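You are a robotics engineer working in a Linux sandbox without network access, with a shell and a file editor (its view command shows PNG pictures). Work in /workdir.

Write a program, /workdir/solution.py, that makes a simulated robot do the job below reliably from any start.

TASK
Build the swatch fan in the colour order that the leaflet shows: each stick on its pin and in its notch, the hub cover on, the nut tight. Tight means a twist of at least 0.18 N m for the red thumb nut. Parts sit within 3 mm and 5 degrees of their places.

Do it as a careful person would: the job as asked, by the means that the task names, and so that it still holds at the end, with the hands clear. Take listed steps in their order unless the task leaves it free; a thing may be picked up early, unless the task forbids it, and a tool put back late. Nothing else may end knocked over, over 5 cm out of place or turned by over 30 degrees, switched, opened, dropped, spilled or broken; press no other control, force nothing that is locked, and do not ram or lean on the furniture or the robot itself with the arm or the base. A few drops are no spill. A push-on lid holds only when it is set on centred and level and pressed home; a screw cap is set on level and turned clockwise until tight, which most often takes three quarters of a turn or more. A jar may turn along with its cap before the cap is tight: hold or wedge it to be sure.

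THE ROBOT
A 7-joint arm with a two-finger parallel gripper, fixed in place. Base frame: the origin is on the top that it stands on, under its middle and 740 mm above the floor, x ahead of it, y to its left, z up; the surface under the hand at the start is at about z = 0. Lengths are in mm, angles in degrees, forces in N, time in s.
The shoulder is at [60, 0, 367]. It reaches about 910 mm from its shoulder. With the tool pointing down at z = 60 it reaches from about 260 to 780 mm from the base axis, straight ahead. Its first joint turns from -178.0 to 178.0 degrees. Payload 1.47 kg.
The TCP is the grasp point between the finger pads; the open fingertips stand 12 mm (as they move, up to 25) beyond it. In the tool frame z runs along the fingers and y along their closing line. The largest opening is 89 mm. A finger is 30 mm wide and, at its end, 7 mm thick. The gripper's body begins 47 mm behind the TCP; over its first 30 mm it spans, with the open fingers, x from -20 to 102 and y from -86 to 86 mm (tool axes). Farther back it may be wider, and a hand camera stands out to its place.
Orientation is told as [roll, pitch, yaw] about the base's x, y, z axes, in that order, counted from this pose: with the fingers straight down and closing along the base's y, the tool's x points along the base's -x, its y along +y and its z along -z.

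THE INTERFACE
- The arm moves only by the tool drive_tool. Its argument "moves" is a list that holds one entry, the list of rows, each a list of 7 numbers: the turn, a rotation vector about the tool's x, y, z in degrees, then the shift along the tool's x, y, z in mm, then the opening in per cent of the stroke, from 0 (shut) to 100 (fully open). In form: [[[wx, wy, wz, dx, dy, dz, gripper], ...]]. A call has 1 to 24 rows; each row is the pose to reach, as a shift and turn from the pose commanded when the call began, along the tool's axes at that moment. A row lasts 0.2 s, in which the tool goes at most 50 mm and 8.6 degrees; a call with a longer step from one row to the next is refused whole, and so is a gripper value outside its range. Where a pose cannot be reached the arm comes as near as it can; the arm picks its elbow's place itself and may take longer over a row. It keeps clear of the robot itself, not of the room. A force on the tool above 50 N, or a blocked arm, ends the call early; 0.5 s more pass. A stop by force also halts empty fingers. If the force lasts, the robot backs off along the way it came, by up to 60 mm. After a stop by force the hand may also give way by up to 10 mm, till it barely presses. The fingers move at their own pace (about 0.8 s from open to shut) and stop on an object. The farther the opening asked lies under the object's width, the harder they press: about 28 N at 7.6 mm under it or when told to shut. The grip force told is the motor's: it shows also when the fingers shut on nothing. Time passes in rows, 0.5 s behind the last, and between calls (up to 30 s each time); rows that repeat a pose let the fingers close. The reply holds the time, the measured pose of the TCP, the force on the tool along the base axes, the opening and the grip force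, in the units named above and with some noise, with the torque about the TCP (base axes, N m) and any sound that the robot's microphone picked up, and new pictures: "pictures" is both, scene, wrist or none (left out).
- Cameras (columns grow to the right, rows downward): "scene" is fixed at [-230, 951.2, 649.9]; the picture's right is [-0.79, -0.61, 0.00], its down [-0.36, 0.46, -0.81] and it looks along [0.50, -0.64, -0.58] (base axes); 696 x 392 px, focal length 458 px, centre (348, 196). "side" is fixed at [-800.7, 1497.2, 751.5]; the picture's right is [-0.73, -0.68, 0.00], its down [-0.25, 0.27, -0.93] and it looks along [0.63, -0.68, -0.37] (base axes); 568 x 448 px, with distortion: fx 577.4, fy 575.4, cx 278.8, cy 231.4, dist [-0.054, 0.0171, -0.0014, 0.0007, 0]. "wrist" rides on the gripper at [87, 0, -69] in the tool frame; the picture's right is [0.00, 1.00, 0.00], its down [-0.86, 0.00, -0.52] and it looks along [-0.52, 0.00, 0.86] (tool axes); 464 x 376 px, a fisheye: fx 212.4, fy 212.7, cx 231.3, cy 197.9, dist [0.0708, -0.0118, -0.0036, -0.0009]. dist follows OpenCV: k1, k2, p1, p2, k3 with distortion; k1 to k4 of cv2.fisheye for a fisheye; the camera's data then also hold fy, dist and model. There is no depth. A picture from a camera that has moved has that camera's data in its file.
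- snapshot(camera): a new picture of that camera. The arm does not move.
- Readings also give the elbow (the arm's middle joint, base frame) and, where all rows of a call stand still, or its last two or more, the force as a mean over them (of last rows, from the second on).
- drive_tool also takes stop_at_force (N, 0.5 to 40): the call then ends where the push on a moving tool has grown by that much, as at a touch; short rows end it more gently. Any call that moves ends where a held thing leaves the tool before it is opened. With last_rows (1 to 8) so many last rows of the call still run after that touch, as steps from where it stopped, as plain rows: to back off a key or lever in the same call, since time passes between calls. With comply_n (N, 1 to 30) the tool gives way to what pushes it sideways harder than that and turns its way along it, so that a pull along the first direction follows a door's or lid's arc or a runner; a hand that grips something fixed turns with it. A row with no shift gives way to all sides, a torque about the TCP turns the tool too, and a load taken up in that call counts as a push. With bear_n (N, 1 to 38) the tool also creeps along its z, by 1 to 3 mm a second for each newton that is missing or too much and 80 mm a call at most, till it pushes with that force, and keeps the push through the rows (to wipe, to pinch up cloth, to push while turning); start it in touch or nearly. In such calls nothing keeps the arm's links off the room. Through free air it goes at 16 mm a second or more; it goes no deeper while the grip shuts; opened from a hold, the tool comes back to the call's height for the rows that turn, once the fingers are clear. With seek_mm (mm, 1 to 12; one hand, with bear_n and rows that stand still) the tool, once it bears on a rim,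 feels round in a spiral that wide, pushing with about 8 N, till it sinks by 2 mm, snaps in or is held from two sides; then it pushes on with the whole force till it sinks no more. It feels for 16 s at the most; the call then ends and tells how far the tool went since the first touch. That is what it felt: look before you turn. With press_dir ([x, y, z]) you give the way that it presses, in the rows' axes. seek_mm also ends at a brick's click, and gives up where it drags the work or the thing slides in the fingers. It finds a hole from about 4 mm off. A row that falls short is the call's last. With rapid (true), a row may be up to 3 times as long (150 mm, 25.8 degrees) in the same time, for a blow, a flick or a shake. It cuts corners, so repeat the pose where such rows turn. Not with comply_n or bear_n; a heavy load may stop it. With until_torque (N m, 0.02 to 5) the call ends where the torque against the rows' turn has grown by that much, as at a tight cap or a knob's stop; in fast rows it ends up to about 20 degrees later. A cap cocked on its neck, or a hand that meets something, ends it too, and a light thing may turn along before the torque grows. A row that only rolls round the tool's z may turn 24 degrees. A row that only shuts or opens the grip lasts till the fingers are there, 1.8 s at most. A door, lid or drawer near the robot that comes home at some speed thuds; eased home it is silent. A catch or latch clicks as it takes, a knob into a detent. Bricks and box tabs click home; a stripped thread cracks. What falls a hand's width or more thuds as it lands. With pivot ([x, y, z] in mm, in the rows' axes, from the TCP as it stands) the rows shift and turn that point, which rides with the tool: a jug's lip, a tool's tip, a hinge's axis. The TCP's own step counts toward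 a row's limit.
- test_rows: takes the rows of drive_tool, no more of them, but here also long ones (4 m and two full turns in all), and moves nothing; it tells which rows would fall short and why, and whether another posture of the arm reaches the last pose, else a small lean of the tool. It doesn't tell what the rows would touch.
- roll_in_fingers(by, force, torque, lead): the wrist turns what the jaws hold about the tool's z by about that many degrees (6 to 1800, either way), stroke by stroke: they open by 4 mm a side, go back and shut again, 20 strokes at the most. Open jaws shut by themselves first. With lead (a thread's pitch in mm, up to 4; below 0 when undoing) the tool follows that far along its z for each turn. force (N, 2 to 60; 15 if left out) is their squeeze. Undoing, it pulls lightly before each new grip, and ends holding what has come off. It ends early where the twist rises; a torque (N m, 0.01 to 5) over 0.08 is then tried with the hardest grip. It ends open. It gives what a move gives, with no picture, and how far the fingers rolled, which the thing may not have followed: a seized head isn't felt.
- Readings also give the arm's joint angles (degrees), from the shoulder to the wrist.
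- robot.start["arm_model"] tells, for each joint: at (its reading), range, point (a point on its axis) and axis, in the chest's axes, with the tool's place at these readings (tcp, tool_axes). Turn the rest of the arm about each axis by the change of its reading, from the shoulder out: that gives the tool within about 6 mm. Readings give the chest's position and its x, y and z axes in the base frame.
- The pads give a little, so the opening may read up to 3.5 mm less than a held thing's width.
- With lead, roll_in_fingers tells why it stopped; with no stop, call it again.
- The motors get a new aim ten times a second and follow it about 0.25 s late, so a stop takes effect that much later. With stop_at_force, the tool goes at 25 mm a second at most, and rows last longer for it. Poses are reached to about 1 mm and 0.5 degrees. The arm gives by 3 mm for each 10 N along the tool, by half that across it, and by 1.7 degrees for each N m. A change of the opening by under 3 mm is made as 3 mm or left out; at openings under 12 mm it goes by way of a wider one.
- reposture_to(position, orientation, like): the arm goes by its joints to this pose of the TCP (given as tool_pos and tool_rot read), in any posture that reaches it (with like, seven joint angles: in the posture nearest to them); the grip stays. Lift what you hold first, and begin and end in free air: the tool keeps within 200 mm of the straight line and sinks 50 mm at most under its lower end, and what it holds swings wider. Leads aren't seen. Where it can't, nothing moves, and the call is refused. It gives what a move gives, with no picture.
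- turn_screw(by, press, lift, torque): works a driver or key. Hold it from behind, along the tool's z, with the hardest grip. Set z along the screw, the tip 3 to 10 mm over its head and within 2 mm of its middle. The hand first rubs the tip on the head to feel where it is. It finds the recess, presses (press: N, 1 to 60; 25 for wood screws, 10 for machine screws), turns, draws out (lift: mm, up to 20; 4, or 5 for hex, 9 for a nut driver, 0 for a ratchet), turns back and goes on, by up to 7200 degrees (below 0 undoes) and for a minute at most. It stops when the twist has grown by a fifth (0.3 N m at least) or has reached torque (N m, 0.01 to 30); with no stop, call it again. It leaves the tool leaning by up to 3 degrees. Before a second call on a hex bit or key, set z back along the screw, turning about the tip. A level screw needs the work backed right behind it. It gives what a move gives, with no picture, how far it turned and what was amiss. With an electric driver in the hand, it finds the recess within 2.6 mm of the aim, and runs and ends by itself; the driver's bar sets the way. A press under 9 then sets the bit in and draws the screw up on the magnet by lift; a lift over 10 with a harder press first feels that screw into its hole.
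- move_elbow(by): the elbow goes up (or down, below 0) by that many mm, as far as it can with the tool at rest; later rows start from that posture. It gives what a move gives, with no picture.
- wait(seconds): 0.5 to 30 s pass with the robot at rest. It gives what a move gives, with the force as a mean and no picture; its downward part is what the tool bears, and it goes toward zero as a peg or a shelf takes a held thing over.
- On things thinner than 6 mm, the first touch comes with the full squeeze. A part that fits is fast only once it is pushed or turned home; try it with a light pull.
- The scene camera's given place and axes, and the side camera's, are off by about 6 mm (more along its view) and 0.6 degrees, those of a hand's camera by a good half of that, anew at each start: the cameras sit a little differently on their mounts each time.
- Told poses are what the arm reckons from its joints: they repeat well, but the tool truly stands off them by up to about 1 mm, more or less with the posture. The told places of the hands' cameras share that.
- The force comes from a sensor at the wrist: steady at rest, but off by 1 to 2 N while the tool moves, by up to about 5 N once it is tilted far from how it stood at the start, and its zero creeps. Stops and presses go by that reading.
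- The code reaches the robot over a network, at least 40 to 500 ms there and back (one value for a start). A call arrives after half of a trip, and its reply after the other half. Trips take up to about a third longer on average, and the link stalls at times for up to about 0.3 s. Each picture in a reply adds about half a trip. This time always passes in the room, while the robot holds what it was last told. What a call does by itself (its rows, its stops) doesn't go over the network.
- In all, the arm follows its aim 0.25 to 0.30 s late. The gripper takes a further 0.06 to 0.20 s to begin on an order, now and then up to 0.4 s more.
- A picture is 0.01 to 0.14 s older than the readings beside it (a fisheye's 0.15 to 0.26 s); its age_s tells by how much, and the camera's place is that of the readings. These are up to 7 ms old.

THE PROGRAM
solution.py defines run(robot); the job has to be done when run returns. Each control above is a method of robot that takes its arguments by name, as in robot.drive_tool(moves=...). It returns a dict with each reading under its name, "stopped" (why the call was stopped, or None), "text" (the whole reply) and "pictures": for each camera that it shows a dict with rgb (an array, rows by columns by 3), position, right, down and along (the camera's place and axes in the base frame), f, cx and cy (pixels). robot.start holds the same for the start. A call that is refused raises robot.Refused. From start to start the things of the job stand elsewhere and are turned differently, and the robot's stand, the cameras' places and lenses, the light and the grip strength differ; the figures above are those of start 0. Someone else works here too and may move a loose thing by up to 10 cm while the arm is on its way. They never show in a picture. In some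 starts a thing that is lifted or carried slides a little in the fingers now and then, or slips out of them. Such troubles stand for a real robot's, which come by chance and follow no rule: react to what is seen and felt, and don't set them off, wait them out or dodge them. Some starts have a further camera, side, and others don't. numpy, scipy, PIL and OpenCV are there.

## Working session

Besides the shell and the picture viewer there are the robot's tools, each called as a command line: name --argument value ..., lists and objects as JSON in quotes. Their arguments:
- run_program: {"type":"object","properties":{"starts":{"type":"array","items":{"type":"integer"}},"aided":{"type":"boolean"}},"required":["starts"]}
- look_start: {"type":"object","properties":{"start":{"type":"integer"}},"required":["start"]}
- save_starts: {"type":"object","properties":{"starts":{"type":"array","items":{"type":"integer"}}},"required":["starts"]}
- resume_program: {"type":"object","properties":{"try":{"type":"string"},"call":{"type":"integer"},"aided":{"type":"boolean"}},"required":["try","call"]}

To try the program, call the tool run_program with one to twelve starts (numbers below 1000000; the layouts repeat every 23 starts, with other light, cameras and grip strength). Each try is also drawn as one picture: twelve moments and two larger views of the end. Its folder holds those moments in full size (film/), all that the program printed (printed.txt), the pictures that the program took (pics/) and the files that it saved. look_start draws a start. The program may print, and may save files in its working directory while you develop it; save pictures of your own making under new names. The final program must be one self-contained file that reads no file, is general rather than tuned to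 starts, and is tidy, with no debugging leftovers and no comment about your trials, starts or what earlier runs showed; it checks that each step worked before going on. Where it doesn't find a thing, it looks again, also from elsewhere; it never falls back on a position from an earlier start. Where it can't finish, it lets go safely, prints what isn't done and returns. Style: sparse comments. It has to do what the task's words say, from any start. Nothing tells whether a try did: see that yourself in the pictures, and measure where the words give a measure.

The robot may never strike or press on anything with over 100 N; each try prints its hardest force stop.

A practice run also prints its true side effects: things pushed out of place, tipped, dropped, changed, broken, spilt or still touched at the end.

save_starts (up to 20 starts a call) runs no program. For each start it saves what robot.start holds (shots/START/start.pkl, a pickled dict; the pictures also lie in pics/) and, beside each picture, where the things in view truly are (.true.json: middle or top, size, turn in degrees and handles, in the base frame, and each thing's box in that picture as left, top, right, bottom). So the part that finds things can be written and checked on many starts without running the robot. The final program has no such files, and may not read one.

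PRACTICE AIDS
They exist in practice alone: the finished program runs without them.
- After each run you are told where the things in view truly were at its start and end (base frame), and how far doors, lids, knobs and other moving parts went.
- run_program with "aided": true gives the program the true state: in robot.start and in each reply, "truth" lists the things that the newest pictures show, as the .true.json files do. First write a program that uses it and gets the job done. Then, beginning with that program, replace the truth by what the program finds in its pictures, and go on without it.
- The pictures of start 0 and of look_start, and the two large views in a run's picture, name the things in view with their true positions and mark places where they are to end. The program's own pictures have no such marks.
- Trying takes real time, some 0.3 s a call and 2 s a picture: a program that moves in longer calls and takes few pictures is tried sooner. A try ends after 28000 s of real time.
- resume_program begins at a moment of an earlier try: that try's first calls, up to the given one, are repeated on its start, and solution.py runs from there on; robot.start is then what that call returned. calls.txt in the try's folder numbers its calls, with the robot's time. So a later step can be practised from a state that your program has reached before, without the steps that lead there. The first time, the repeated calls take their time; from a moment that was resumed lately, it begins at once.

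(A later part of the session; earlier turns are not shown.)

```bash
cd /workdir && awk '$1>440 && $1<560' runs/022_start11/trace.txt | grep -v 'True$' | grep -v 'fit sits 1.00' | cut -c1-150 | head -60; echo; awk '$1>375 && $1<480' runs/022_start8/trace.txt | grep -v 'True$' | grep -v 'fit sits 1.00' | cut -c1-150 | head -50
```

```text
 441.7 c197 p57 grip 17.0 -> 16.8 G=0.1 F=[0.3, 0.2, 0.1]
 445.1 c199 p58 spot_stand [399.3, -283.9, 0.0, 0.2, -0.1, 178.8] 0.99
 445.1 c199 p58 fit sits 0.93 [0.1, -0.3, -0.5, -0.6, -0.5, -0.0]
 448.4 c201 p58 install ===== brown stick
 451.3 c202 p58 travel [667.0, -359.0, 92.0] lean 0 [-31, 68, 1, 50, -2, 62, -120]
 452.7 c203 p59 spot black stick [665.8, -259.1, 12.7, -0.2, -0.7, -89.9]
 456.3 c205 p60 fit pick 0.97 [0.3, 0.1, 0.3, -0.4, 0.1, 0.1]
 461.5 c207 p60 grip 0 -> 10.9 G=28.2 F=[0.2, -0.1, 0.0]
 464.7 c209 p60 pick black stick held [-43.2, 0.1, -19.6, 0.1, -0.5, -0.2]
 467.2 c210 p60 travel [399.0, -284.0, 109.0] lean 1 [-40, 19, 0, 135, 1, 26, -49]
 468.6 c211 p61 fit size_up 1.00 [1.0, -0.3, 0.5, 0.0, 0.0, 0.4]
 468.6 c211 p61 spot_stand [399.6, -283.9, -1.0, -0.4, 0.1, 178.5] 0.76
 472.3 c213 p62 fit size_up 1.00 [-0.6, 0.2, 0.4, -0.1, -0.1, 0.1]
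 472.3 c213 p62 spot_stand [399.5, -284.0, -0.2, 0.4, -0.2, 178.7] 1.00
 476.4 c215 p62 lower 0.1 F=[-0.4, 0.6, 0.6]
 478.2 c216 p62 grip 17.0 -> 16.5 G=0.1 F=[-0.4, 2.5, 0.1]
 481.4 c218 p63 spot_stand [399.5, -283.7, -0.3, 0.2, -0.2, 178.8] 0.99
 481.4 c218 p63 fit sits 0.94 [0.4, 0.0, -1.6, -0.2, -0.6, -0.1]
 484.8 c220 p63 install ===== black stick
 488.2 c221 p63 travel [400.0, -264.0, 138.0] lean 0 [-36, 12, -1, 137, 1, 30, 53]
 489.6 c222 p64 spot_stand [399.8, -284.0, -0.3, 0.1, 0.0, 178.8] 0.93
 489.6 c222 p64 sits red stick False
 489.6 c222 p64 fit sits 0.99 [-0.3, -0.1, -0.1, 0.0, -0.0, -0.1]
 493.2 c223 p64 travel [505.0, -303.0, 79.0] lean 0 [-34, 36, 0, 112, 1, 32, 156]
 494.6 c224 p65 spot_stand [400.4, -284.6, -0.1, 0.1, -0.1, 178.7] 0.95
 494.6 c224 p65 sits red stick False
 497.5 c225 p65 travel [496.0, -283.0, 79.0] lean 0 [-32, 33, -1, 116, 1, 30, 86]
 498.9 c226 p66 spot_stand [399.9, -284.2, -0.4, 0.1, -0.1, 178.8] 0.77
 498.9 c226 p66 sits red stick False
 504.7 c227 p66 travel [489.0, -319.0, 78.0] lean 0 [-38, 35, 1, 113, -2, 32, -136]
 506.1 c228 p67 spot_stand [400.0, -284.6, -0.1, -0.2, 0.2, 178.9] 0.76
 506.1 c228 p67 sits red stick False
 506.1 c228 p67 inspect 9 seated
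 513.3 c229 p67 travel [542.0, -310.0, 92.0] lean 0 [-31, 39, -2, 103, 2, 38, 156]
 514.6 c230 p68 spot red stick [444.6, -285.0, 23.0, -0.1, 0.4, -16.9]
 518.5 c232 p69 fit pick 0.98 [-0.1, 0.3, -0.7, -0.1, -0.4, -0.0]
 523.8 c234 p69 grip 0 -> 13.2 G=27.9 F=[-0.7, 0.7, 0.1]
 527.0 c236 p69 pick red stick held [-41.6, 3.9, -19.5, -0.4, -0.0, -5.2]
 528.5 c237 p69 travel [400.0, -285.0, 108.0] lean 0 [-36, 19, -3, 134, 3, 27, 142]
 529.9 c238 p70 fit size_up 0.53 [2.2, -3.4, -0.3, 0.3, -2.4, 1.3]
 529.9 c238 p70 fit size_up 0.51 [-1.0, -3.2, -1.9, 0.3, -3.0, 1.2]
 529.9 c238 p70 spot_stand [397.7, -284.5, -0.7, -0.4, -0.2, -177.4] 0.77
 533.7 c240 p71 fit size_up 0.60 [2.1, -3.3, 0.1, 0.3, -2.3, 1.3]
 533.7 c240 p71 fit size_up 0.49 [-1.0, -3.1, -1.6, 0.3, -3.0, 1.2]
 533.7 c240 p71 spot_stand [398.3, -285.7, -0.6, 0.4, 0.2, -177.4] 0.95
 536.8 c242 p72 fit size_up 0.59 [-0.9, -0.1, 1.8, 0.1, -2.1, 0.6]
 536.8 c242 p72 fit size_up 0.59 [-0.9, -0.1, 1.8, 0.1, -2.1, 0.6]
 536.8 c242 p72 fit size_up 0.52 [-0.3, 0.0, 5.2, 0.2, 0.2, 0.2]
 536.8 c242 p72 fit size_up 0.56 [-4.1, -0.0, 4.8, 0.2, 0.0, 0.2]
 536.8 c242 p72 spot_stand [398.2, -285.3, -0.4, 0.3, 0.2, -177.5] 0.97
 540.1 c244 p72 lower 9.4 F=[0.1, 0.7, 0.6]
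 540.1 c244 p72 !! install Trouble the red stick would not go down [484.3, -294.0, 50.5, 0.7, 4.1, -3.3] [-31.1, 38.5, -3.3, 112.6, 0.9, 32.8, 148.8] 
 543.5 c246 p72 recover done
 545.1 c247 p72 travel [398.0, -285.0, 108.0] lean 4 [-37, 20, -3, 131, -2, 32, 146]
 546.5 c248 p73 fit size_up 0.67 [-0.7, -0.2, 1.4, 0.1, 0.9, 0.7]
 546.5 c248 p73 fit size_up 0.67 [-0.7, -0.2, 1.4, 0.1, 0.9, 0.7]
 546.5 c248 p73 fit size_up 0.71 [0.0, -0.1, 4.8, 0.2, 0.5, 0.7]
 546.5 c248 p73 fit size_up 0.70 [3.1, -0.2, 1.8, 0.2, 1.1, 0.7]
 546.5 c248 p73 fit size_up 0.71 [-3.7, -0.1, 4.3, 0.2, 0.2, 0.7]
 546.5 c248 p73 spot_stand [397.8, -284.6, -0.6, -0.4, -0.1, -177.4] 0.79

 376.5 c197 p56 lower -0.3 F=[0.1, -0.3, -0.2]
 377.9 c198 p56 grip 17.0 -> 16.7 G=0.1 F=[-0.1, -0.5, -0.5]
 380.3 c200 p57 spot_stand [180.0, 335.5, -0.3, -0.0, -0.1, 10.7] 1.00
 382.9 c202 p57 install ===== brown stick
 385.1 c203 p57 travel [376.0, 604.0, 92.0] lean 0 [62, 60, 0, 65, -1, 56, -114]
 386.1 c204 p58 spot black stick [276.6, 608.5, 12.7, 0.1, -0.5, -3.2]
 388.7 c206 p59 fit pick 0.98 [0.2, 0.0, 0.0, -0.3, -0.0, 0.0]
 393.1 c208 p59 grip 0 -> 10.8 G=24.9 F=[0.0, -0.2, -0.2]
 395.5 c210 p59 pick black stick held [-42.8, 0.2, -20.8, -0.2, -1.0, -0.3]
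 397.9 c211 p59 travel [180.0, 335.0, 108.0] lean 1 [66, 8, 4, 152, 0, 21, -130]
 398.9 c212 p60 fit size_up 1.00 [0.4, 0.0, 0.2, 0.0, 0.0, 0.2]
 398.9 c212 p60 spot_stand [179.6, 334.9, -0.7, 0.1, 0.2, 10.4] 0.79
 401.6 c214 p61 fit size_up 0.89 [0.0, 0.2, -0.2, -0.0, -0.1, 0.0]
 401.6 c214 p61 spot_stand [180.1, 335.6, -0.7, -0.1, -0.3, 10.6] 1.00
 404.7 c216 p61 lower -0.4 F=[0.2, -0.2, 0.2]
 406.1 c217 p61 grip 17.0 -> 16.3 G=0.0 F=[1.7, -2.2, -0.2]
 408.6 c219 p62 spot_stand [180.1, 335.5, -0.5, -0.1, -0.1, 10.8] 0.98
 408.6 c219 p62 fit sits 0.94 [-0.3, 0.0, -0.5, -0.1, -0.4, -0.1]
 410.9 c221 p62 install ===== black stick
 413.8 c222 p62 travel [184.0, 316.0, 138.0] lean 0 [71, -1, -3, 156, 0, 25, -32]
 414.8 c223 p63 spot_stand [179.7, 334.9, -0.3, -0.0, -0.1, 10.6] 0.88
 414.8 c223 p63 fit sits 0.97 [1.4, 6.7, -0.7, 0.0, 0.8, -4.5]
 414.8 c223 p63 sits red stick False
 414.8 c223 p63 fit sits 0.98 [-0.4, 0.2, 0.1, 0.1, -0.1, 0.1]
 414.8 c223 p63 fit sits 0.89 [-0.6, -0.1, 0.2, 0.0, -0.0, 0.0]
 418.2 c224 p63 travel [73.0, 332.0, 79.0] lean 0 [89, 11, -1, 157, 1, 12, 85]
 419.2 c225 p64 spot_stand [179.0, 334.5, -0.1, -0.1, -0.1, 10.5] 0.98
 419.2 c225 p64 fit sits 0.98 [1.1, 4.6, -0.1, 0.0, 0.9, -3.6]
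 419.2 c225 p64 sits red stick False
 421.5 c226 p64 travel [86.0, 313.0, 79.0] lean 0 [83, 9, 2, 160, -3, 11, 16]
 422.5 c227 p65 spot_stand [179.6, 334.6, -0.5, -0.1, -0.1, 10.6] 0.85
 422.5 c227 p65 fit sits 0.48 [0.8, -0.5, -0.4, -0.1, 0.2, -0.7]
 422.5 c227 p65 sits red stick False
 426.2 c228 p65 travel [85.0, 351.0, 78.0] lean 0 [87, 14, 0, 153, 1, 14, 153]
 427.2 c229 p66 spot_stand [178.6, 334.8, -0.7, 0.3, -0.1, 10.6] 0.78
 427.2 c229 p66 inspect 10 seated
 430.0 c230 p66 travel [210.0, 668.0, 91.0] lean 0 [78, 61, -1, 63, 1, 56, 161]
 431.0 c231 p67 spot hub cover [215.0, 611.9, 3.9, -0.1, -0.0, 0.0]
 433.5 c233 p68 fit pick 0.99 [0.0, -0.2, -0.0, 0.3, 0.0, 0.0]
 437.9 c235 p68 grip 0 -> 27.6 G=25.4 F=[0.0, -0.1, 0.0]
 440.3 c237 p68 pick hub cover held [-0.2, -0.0, -30.7, -0.1, -0.1, 0.0]
 444.8 c238 p68 travel [178.0, 335.0, 108.0] lean 1 [63, 8, 7, 153, -2, 19, -28]
 445.8 c239 p69 fit size_up 0.78 [0.4, 0.0, 1.2, -0.1, -4.1, -0.0]
 445.8 c239 p69 fit size_up 0.78 [0.4, 0.0, 1.2, -0.1, -4.1, -0.0]
 445.8 c239 p69 fit size_up 0.78 [0.5, 0.0, 6.1, -0.1, -4.1, -0.0]
 445.8 c239 p69 fit size_up 0.78 [4.4, 0.0, 1.2, -0.1, -4.1, -0.0]
 445.8 c239 p69 fit size_up 0.46 [3.2, 0.0, 4.6, 0.2, -7.3, 0.0]
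 445.8 c239 p69 fit size_up 0.78 [-3.6, 0.0, 1.2, -0.1, -4.1, -0.0]
 445.8 c239 p69 fit size_up 0.78 [-3.5, 0.0, 6.1, -0.1, -4.1, -0.0]
 445.8 c239 p69 fit size_up 0.46 [3.2, -0.3, -0.7, 0.8, -12.0, 0.0]
```

```bash
cd /workdir && ls && wc -l src/*.py && cat mk.sh && cat src/a_geom.py src/b_view.py
```

```text
ba0.pkl
ba0.py
ba15.pkl
dev.py
exp1.py
held.pkl
kin.py
leaf.npy
leaf0.py
lib0.py
lib1.py
m0.png
m1.png
mk.sh
mont.py
pics
pre.pkl
quick.py
reach_tab.py
resume.py
runs
shots
show_truth.py
solution.py
src
start0
t1.py
t2.py
t3.py
t4.py
t5.py
t6.py
t7.py
t8.py
t_coarse.py
t_fit.py
t_ik.py
tab.py
tail.py
vis.py
x1.py
x2.py
  144 src/a_geom.py
  306 src/b_view.py
  142 src/c_edges.py
  199 src/d_arm.py
  614 src/e_job.py
 1405 total
#!/bin/bash
cd /workdir; python - "$@" <<'P'
import sys
fs=['src/a_geom.py','src/b_view.py','src/c_edges.py','src/d_arm.py']+sys.argv[1:]
open('solution.py','w').write('\n\n'.join(open(f).read() for f in fs))
P
"""Build the swatch fan: read the leaflet, set the ten sticks, then the cover and the nut.

Lengths are in mm and angles in degrees. A pose is a 4 x 4 matrix.
"""
import collections
import contextlib
import copy
import itertools

import cv2
import numpy as np
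from scipy.ndimage import gaussian_filter1d, maximum_filter
from scipy.optimize import linear_sum_assignment
from scipy.spatial.transform import Rotation

inv, norm = np.linalg.inv, np.linalg.norm
X, Y, Z = np.eye(3)

BASE_TOP, HUB_TOP, EAR_TOP, STUD_TOP = 12.0, 22.0, 29.5, 54.0
HUB_RADIUS, PIN_CIRCLE, NOTCH_IN, NOTCH_OUT = 52.0, 44.0, 108.0, 118.0
SLOTS = 171.0 - 18.0 * np.arange(10)
STICK_THICK, STICK_HALF, RAIL_TOP, TRAY_FLOOR = 4.0, 5.35, 14.0, 4.0
NAIL_X = [85.0, 88.0, 92.0, 100.0, 106.0, 111.0, 116.0, 121.0]
NAIL_HALF = [6.0, 8.3, 9.0, 9.1, 8.6, 7.0, 4.0, 0.0]
TRAY_LONG, TRAY_WIDE, TRAY_RIM = 130.0, 100.0, 17.0
COVER_RADIUS, COVER_HEIGHT, BOSS_RADIUS = 50.0, 16.0, 14.0
BOSS_TOP = HUB_TOP + STICK_THICK + COVER_HEIGHT
NUT_RADIUS, NUT_HEIGHT, LEAD_IN, PITCH = 12.7, 14.0, 6.0, 1.0
TIGHT, TWIST = 0.18, 0.26
LEAFLET_LEAN, LEAFLET_TOP = 30.0, 265.0
HIGH, MIDWAY, CARRY, OVER = 320.0, 170.0, 108.0, 92.0
MM_PER_CENT = 0.888
PLATE, POST = np.array([(-138.0, -142.0, -50.0), (138.0, 216.0, 100.0)]), (-95.0, 165.0)
EASY_POSTURES = np.array([(-180, -35, -35, 30, -70, -180, -180), (180, 180, 35, 168, 70, 180, 180)])

WHITE, WOOD, WINE, BRASS = (225, 223, 220), (205, 175, 135), (115, 50, 48), (175, 140, 60)
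COLOURS = {
    "red": (193, 46, 52), "orange": (225, 133, 58), "yellow": (220, 198, 57),
    "green": (84, 169, 81), "teal": (43, 183, 190), "blue": (67, 93, 189),
    "purple": (128, 66, 170), "pink": (232, 146, 186), "brown": (119, 77, 58),
    "black": (50, 50, 49),
}


class Trouble(Exception):
    """A step did not work out."""


# ---------------------------------------------------------------- geometry

def wrap(angle):
    return (angle + 180.0) % 360.0 - 180.0


def heading(angle):
    a = np.radians(angle)
    return np.stack([np.cos(a), np.sin(a), 0 * a], -1)


def bearing(v):
    return float(np.degrees(np.arctan2(v[1], v[0])))


def pose(at=(0, 0, 0), turn=(0, 0, 0)):
    """The pose with its origin at `at`, turned by the rotation vector `turn`."""
    m = np.eye(4)
    m[:3, :3] = cv2.Rodrigues(np.radians(np.asarray(turn, float)))[0]
    m[:3, 3] = at
    return m


def level(at, yaw):
    return pose(at, yaw * Z)


def lifted(place, height):
    return pose(height * Z) @ place


def at_height(place, z):
    return lifted(place, z - place[2, 3])


def apply(m, points):
    return np.asarray(points, float) @ m[:3, :3].T + m[:3, 3]


def turn_of(m):
    return Rotation.from_matrix(m[:3, :3]).as_rotvec(degrees=True)


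def yaw_of(m):
    return bearing(m[:3, 0])


def tilt_of(m):
    return float(np.degrees(np.arccos(np.clip(m[2, 2], -1, 1))))


def apart(a, b):
    return norm(a[:3, 3] - b[:3, 3]), norm(turn_of(inv(a) @ b))


def box(xs, ys, zs):
    return np.array(list(itertools.product(xs, ys, zs)), float)


def ring(radius, z=0.0, count=24):
    return radius * heading(np.arange(count) * 360.0 / count) + z * Z


def line(a, b, count):
    return np.linspace(a, b, count + 1, dtype=float)


def frame(long, wide, z, count):
    corners = [(long, wide, z), (-long, wide, z), (-long, -wide, z), (long, -wide, z)]
    return np.vstack([line(corners[i - 1], corners[i], count)[1:] for i in range(4)])


DOWN = pose(turn=180 * Y)


def hand_at(at, yaw):
    """The tool pointing down, its camera looking toward `yaw`."""
    return level(at, yaw) @ DOWN


def tool_pose(reply):
    m = pose(reply["tool_pos"])
    m[:3, :3] = Rotation.from_euler("xyz", reply["tool_rot"], degrees=True).as_matrix()
    return m @ DOWN


def fingertip(width):
    """How far the fingertips stand beyond the TCP at this opening."""
    return 25.4 - (width - 17.0) ** 2 / 410.0


def slot(k):
    """The place of stick k in the stand's frame."""
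    return level(PIN_CIRCLE * heading(SLOTS[k]) + HUB_TOP * Z, SLOTS[k])


# ---------------------------------------------------------------- pictures

def tone(rgb):
    """Red-green, yellow-blue and lightness; a cast or a change of exposure only shifts them."""
    rgb = np.asarray(rgb, np.float32)
    r, g, b = np.moveaxis(rgb, -1, 0)
    total = r + g + b + 40
    return np.stack([(r - g) / total, (g - b) / total, 0.25 * np.log(total)], -1)


def pick(image, uv, how=cv2.INTER_LINEAR):
    flat = np.clip(uv.reshape(-1, 2), -9, 9999).astype(np.float32)
    grid = np.pad(flat, ((0, -len(flat) % 256), (0, 0))).reshape(-1, 256, 2)
    out = cv2.remap(image, grid, None, how).reshape(grid.shape[0] * 256, -1)
    return out[:len(flat)].reshape(uv.shape[:-1] + image.shape[2:])


def camera_pose(picture):
    m = pose(picture["position"])
    axes = np.array([picture["right"], picture["down"], picture["along"]]).T
    m[:3, :3] = Rotation.from_matrix(axes).as_matrix()
    return m


class View:
    """A picture, its camera, and the mask of the pixels that show the room."""

    def __init__(self, picture):
        self.rgb = np.asarray(picture["rgb"], np.float32)
        self.told = self.pose = camera_pose(picture)
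        self.focal = np.array([picture["f"], picture.get("fy", picture["f"])])
        self.middle = np.array([picture["cx"], picture["cy"]])
        self.dist = picture.get("dist")
        self.fisheye = picture.get("model") == "fisheye"
        self.mask = np.zeros(self.rgb.shape[:2], np.uint8)
        self.mask[2:-2, 2:-2] = 1
        if self.fisheye:
            v, u = np.indices(self.mask.shape)
            self.mask[np.hypot(u - self.middle[0], v - self.middle[1]) > 226] = 0
        self.light = 255 * (self.rgb / 255) ** 2.2
        self.tones = tone(cv2.GaussianBlur(self.rgb, (0, 0), 0.7))
        lit = self.rgb.min(2) * self.mask * (self.rgb.max(2) < 250)
        self.white = np.median(self.tones[lit >= np.percentile(lit, 96)], 0)

    def project(self, points, camera=None):
        x, y, z = np.moveaxis(apply(inv(self.pose if camera is None else camera), points), -1, 0)
        if self.fisheye:
            r = np.maximum(np.hypot(x, y), 1e-9)
            t = np.minimum(np.arctan2(r, z), 1.5)
            scale = t * np.polyval([*self.dist[::-1], 1], t * t) / r
            u, v = x * scale, y * scale
        else:
            u, v = (np.clip(c / np.maximum(z, 1e-3), -1.5, 1.5) for c in (x, y))
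            if self.dist is not None:
                k1, k2, p1, p2, k3 = self.dist
                r2 = u * u + v * v
                scale = np.polyval([k3, k2, k1, 1], r2)
                u, v = (u * scale + 2 * p1 * u * v + p2 * (r2 + 2 * u * u),
                        v * scale + 2 * p2 * u * v + p1 * (r2 + 2 * v * v))
        return np.stack([u, v], -1) * self.focal + self.middle

    def shows(self, uv):
        return pick(self.mask, uv, cv2.INTER_NEAREST) > 0

    def sample(self, points):
        uv = self.project(points)
        return pick(self.tones, uv), self.shows(uv)

    def without(self, bodies):
        """The same view with these convex bodies (each a set of points) masked."""
        view = copy.copy(self)
        view.mask = self.mask.copy()
        for body in bodies:
            hull = cv2.convexHull(np.round(self.project(body)).astype(np.int32))
            cv2.fillConvexPoly(view.mask, hull, 0)
        return view


def hand_bodies(width):
    """What of the hand its own camera sees, in the tool frame."""
    tip, half = fingertip(width), width / 2
    bodies = [box((-20, 26), (y, y + 26), (-45, -90)) for y in range(-52, 52, 26)]
    for side in (-1, 1):
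        bodies += [box((-16, 16), side * np.array([half - 0.8, half + 8.5]), (tip + 2, tip - 20)),
                   box((-17, 17), side * np.array([half - 0.8, half + 16]), (tip - 14, tip - 50)),
                   box((-19, 19), side * np.array([half + 2, half + 26]), (tip - 36, tip - 62)),
                   box((-19, 19), side * np.array([half + 2, half + 55]), (tip - 54, tip - 75))]
    return bodies


def stick_bodies(place):
    return [apply(place, box((x, x + 32), (-7, 7), (0, 4))) for x in (-8, 22, 52)] + [
        apply(place, box((82, 121), (-10.5, 10.5), (0, 5)))]


def cover_bodies(place):
    return [apply(place, np.vstack([ring(COVER_RADIUS + 2), ring(BOSS_RADIUS, COVER_HEIGHT)]))]


def nut_bodies(place, radius=NUT_RADIUS + 2):
    return [apply(place, np.vstack([ring(radius, z) for z in (0, NUT_HEIGHT)]))]


# ---------------------------------------------------------------- finding things roughly

class Pattern:
    """A thing as coloured spots: (points, colour, weight) each.

    The first, `size` in radius, is what catches the eye against the colour of the second.
    """

    def __init__(self, spots, size, yaw_step):
        self.points = np.vstack([np.atleast_2d(p) for p, _, _ in spots])
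        counts = [len(np.atleast_2d(p)) for p, _, _ in spots]
        self.tones = np.repeat([tone(c) for _, c, _ in spots], counts, 0)
        self.weights = np.repeat([w / n for (_, _, w), n in zip(spots, counts)], counts)
        self.eye = np.atleast_2d(spots[0][0]).mean(0)
        self.ground, self.contrast = tone(spots[1][1]) - tone(WHITE), tone(spots[0][1]) - tone(spots[1][1])
        self.size, self.yaw_step = size, yaw_step

    def score(self, view, places, z):
        """The correlation with the picture at each place: rows of the eye's x, y and the yaw."""
        a = np.radians(places[:, 2:])
        x, y = (self.points - self.eye)[:, :2].T
        points = np.stack(np.broadcast_arrays(
            places[:, :1] + np.cos(a) * x - np.sin(a) * y,
            places[:, 1:2] + np.sin(a) * x + np.cos(a) * y, self.points[:, 2] + z), -1)
        seen, shown = view.sample(points)
        w = (shown * self.weights)[..., None]
        total = w.sum(1, keepdims=True) + 1e-9
        seen, want = (t - (w * t).sum(1, keepdims=True) / total for t in (seen, self.tones))
        both, first, second = ((w * p * q).sum((1, 2)) for p, q in ((seen, want), (seen, seen), (want, want)))
        share = total[:, 0, 0] / self.weights.sum()
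        return both / np.sqrt((first + 0.03 * second) * second + 1e-12) * np.minimum(1, share / 0.8)

    def seeds(self, view, z, near, span, count):
        step = self.size / 3
        axis = np.arange(-span, span, step)
        grid = np.stack(np.broadcast_arrays(near[0] + axis[:, None], near[1] + axis, self.eye[2] + z), -1)
        seen, shown = view.sample(grid)
        tint, contrast = (t * [1, 1, 0.4] for t in (seen - view.white - self.ground, self.contrast))
        share = np.clip(tint @ contrast / (contrast @ contrast), 0, 1.2)
        off = ((tint - share[..., None] * contrast) ** 2).sum(-1)
        like = (np.minimum(share, 1) * np.exp(-off / (0.15 * contrast @ contrast + 0.003)) * shown).astype(np.float32)
        blob = cv2.GaussianBlur(like, (0, 0), 1.7) - 0.9 * cv2.GaussianBlur(like, (0, 0), 5)
        peaks = np.argwhere((blob == maximum_filter(blob, 5)) & (blob > 0.02))
        peaks = peaks[np.argsort(-blob[tuple(peaks.T)])[:count]]
        return grid[tuple(peaks.T)][:, :2]

    def climb(self, view, place, z):
        moves = box(*[(0, -1, 1)] * 2, (0, -1, 1) if self.yaw_step < 360 else (0,))
        step = np.array([self.size / 3, self.size / 3, self.yaw_step / 2])
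        for _ in range(24):
            scores = self.score(view, place + moves * step, z)
            best = int(scores.argmax())
            place = place + moves[best] * step
            step = step if best else step / 2
            if step[0] < 0.25:
                break
        return float(scores[best]), place

    def search(self, view, z=0.0, near=(0, 0), span=900.0, count=12):
        """Likely poses with their scores, the best first."""
        yaws = np.arange(0.0, 360.0, self.yaw_step)
        nudges = np.vstack([np.zeros(3), ring(self.size / 3.5, 0, 6)])
        tries = []
        for seed in self.seeds(view, z, near, span, count):
            places = np.c_[np.tile(seed, (len(yaws), 1)), yaws][:, None] + nudges
            scores = self.score(view, places.reshape(-1, 3), z).reshape(len(yaws), -1)
            best = scores.max(1)
            tops = np.flatnonzero(best == maximum_filter(best, 3, mode="wrap"))
            tries += [(best[i], places[i, scores[i].argmax()]) for i in tops[np.argsort(-best[tops])[:4]]]
        found = [self.climb(view, p, z) for _, p in sorted(tries, key=lambda t: -t[0])[:8]]
        return [(s, level((x, y, z), yaw) @ pose(-self.eye * [1, 1, 0]))
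                for s, (x, y, yaw) in sorted(found, key=lambda t: -t[0])]


def disc(radius, z=0.0):
    return np.vstack([ring(radius * r, z, n) for r, n in ((0.35, 5), (0.8, 11))])


def stand_pattern(hub):
    arc = np.arange(-30.0, 211.0, 12.0)
    rim = np.arange(0.0, 181.0, 9.0)
    return Pattern([
        (np.vstack([disc(40, HUB_TOP), ring(48, HUB_TOP, 16)]), hub, 1.0),
        (np.vstack([r * heading(arc) for r in (64, 94)]) + BASE_TOP * Z, WHITE, 1.5),
        (np.vstack([113 * heading(SLOTS + d) for d in (-3, 0, 3)]) + HUB_TOP * Z, WINE, 1.0),
        (113 * heading(SLOTS[1:] + 9) + BASE_TOP * Z, (185, 180, 178), 0.3),
        (box((-112, 112), (-12, -28, -44), (BASE_TOP,)), WHITE, 0.4),
        (np.vstack([box(range(-110, 111, 20), (-72,), (0,)), 145 * heading(rim)]), WOOD, 0.8),
    ], 50, 6)


def nail_half(x):
    return np.interp(x, NAIL_X, NAIL_HALF)


def nail_points():
    return np.array([(x, s * nail_half(x), 4) for x in (88, 92, 96, 100, 104, 108, 112, 115)
                     for s in (-0.75, -0.4, 0.4, 0.75)])


def handle_points():
    return box([*range(6, 42, 5), *range(62, 82, 4)], (-3, 0, 3), (4,))


def stick_pattern(colour):
    around = [(x, s * (nail_half(x) + 3), 3) for x in (88, 94, 100, 106, 110, 114, 118) for s in (-1, 1)]
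    return Pattern([
        (nail_points(), COLOURS[colour], 1.0),
        (around + [(123, 0, 3)], (190, 183, 175), 1.0),
        (handle_points(), WHITE, 1.0),
        (box(range(20, 68, 6), (-9, 9), (2,)), (165, 158, 150), 0.6),
    ], 10, 6)


def cover_pattern():
    return Pattern([(np.vstack([disc(50, 3), ring(46, 3)]), BRASS, 1.2), (ring(55, 1), WHITE, 1.0)], 45, 360)


def nut_pattern():
    return Pattern([(np.vstack([ring(9.5, z, 10) for z in (4, 10, 14)]), (170, 45, 45), 1.0),
                    (ring(22, 7), (190, 180, 170), 1.0)], 13, 360)


def on_sheet(points):
    """From right and up on the leaflet to its frame, whose origin is the middle of its lower edge."""
    points = np.asarray(points, float)
    lean = np.radians(LEAFLET_LEAN)
    return points[..., :1] * X + points[..., 1:2] * np.array([0, np.sin(lean), np.cos(lean)])


PLAN_MIDDLE, PRINT_SHADE = np.array([133.7, 49.3, 0]), 0.05


def leaflet_pattern():
    ochre, paper, grey = (160, 120, 55), (190, 180, 175), (145, 132, 125)
    lower = np.arange(-190, 191, 20)
    spots = [
        (PLAN_MIDDLE + np.vstack([ring(10, 0, 8), ring(15.5, 0, 12)]), ochre, 1.0),
        (PLAN_MIDDLE + box((-41, -26, 26, 41), (-5, -17), (0,)), grey, 0.5),
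        (PLAN_MIDDLE + ring(2, 0, 4), (115, 45, 40), 0.3),
        (PLAN_MIDDLE + np.vstack([70 * heading(SLOTS[1:-1]), box(range(-50, 51, 20), (-29,), (0,))]), paper, 1.0),
        (box(range(75, 195, 8), (132, 138), (0,)), (115, 108, 105), 0.3),
        ((-2, 62, 0) + ring(12, 0, 10), ochre, 0.6),
        ((-135, 60, 0) + ring(14, 0, 10), ochre, 0.5),
        ((-123, 130, 0) + ring(6, 0, 6), (95, 35, 32), 0.3),
        ((-133.5, 187, 0) + disc(21), (75, 38, 38), 0.5),
        (np.vstack([(u, 176, 0) + disc(16) for u in (6, 132.5)]), (130, 88, 85), 0.4),
        (np.vstack([box(lower, (16,), (0,)), box((-50, -25, 0, 25, 50), (130,), (0,)),
                    box((-66, 66), (30, 60, 100, 160, 185), (0,))]), paper, 2.0),
    ]
    return Pattern([(on_sheet(p), c, w) for p, c, w in spots], 20, 4)


STAND, COVERED_STAND, LEAFLET = stand_pattern(WINE), stand_pattern(BRASS), leaflet_pattern()


def leaflet_bodies(place):
    return [apply(place, on_sheet(box(np.linspace(u, u + 105, 3), np.linspace(0, 305, 5), (0,))))
            for u in range(-210, 210, 105)]


def tone_of(view, points):
    seen, shown = view.sample(points)
    return np.median(seen[shown], 0) if shown.mean() > 0.4 else np.full(3, np.nan)


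def colour_gaps(tint):
    """How far a tone, taken against white, lies from each of the colours, however vivid the camera is."""
    known = tone(list(COLOURS.values())) - tone(WHITE)
    return np.min([norm((known * [gain, gain, 1] - tint) * [1, 1, 0.7], axis=1)
                   for gain in (0.6, 0.7, 0.85, 1.0, 1.15, 1.3)], 0)


def colour_of(view, stick):
    gaps = colour_gaps(tone_of(view, apply(stick, nail_points())) - tone_of(view, apply(stick, handle_points())))
    return list(COLOURS)[gaps.argmin()] if gaps.min() < 0.12 else None


def read_order(view, leaflet):
    """The colours of the leaflet's view from above, left to right; None if they aren't plain."""
    gaps = []
    for angle in SLOTS:
        around = PLAN_MIDDLE + apply(level((0, 0, 0), angle), box(range(52, 60), range(-7, 8), (0,)))
        seen, shown = view.sample(apply(leaflet, on_sheet(around)))
        if shown.mean() < 0.9:
            return None
        seen = seen[np.argsort(seen[:, 2])]
        gaps.append(colour_gaps(np.median(seen[:25], 0) - np.median(seen[-25:], 0) + PRINT_SHADE * Z))
    gaps = np.array(gaps)
    rows, names = linear_sum_assignment(gaps)
    plain = gaps[rows, names].max() < 0.13 and (gaps.argmin(1) == names).sum() >= 8
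    return [list(COLOURS)[i] for i in names] if plain else None


def nut_height(view, stand):
    """The height on the stud at which the nut best covers what is red there; infinite if it isn't on it."""
    heights = np.arange(BOSS_TOP - 3, STUD_TOP + 3, 0.5)
    around, *covered = (view.mask > view.without(bodies).mask for bodies in [
        nut_bodies(lifted(stand, BOSS_TOP - 3), 18) + nut_bodies(lifted(stand, STUD_TOP + 3), 18),
        *(nut_bodies(lifted(stand, z), NUT_RADIUS) for z in heights)])
    red = around & ((view.tones - view.white) @ [1, -1, 0] > 0.05)
    overlaps = [(red & area).sum() / ((red | area).sum() + 1) for area in covered]
    return heights[np.argmax(overlaps)] if max(overlaps) > 0.65 else np.inf
```

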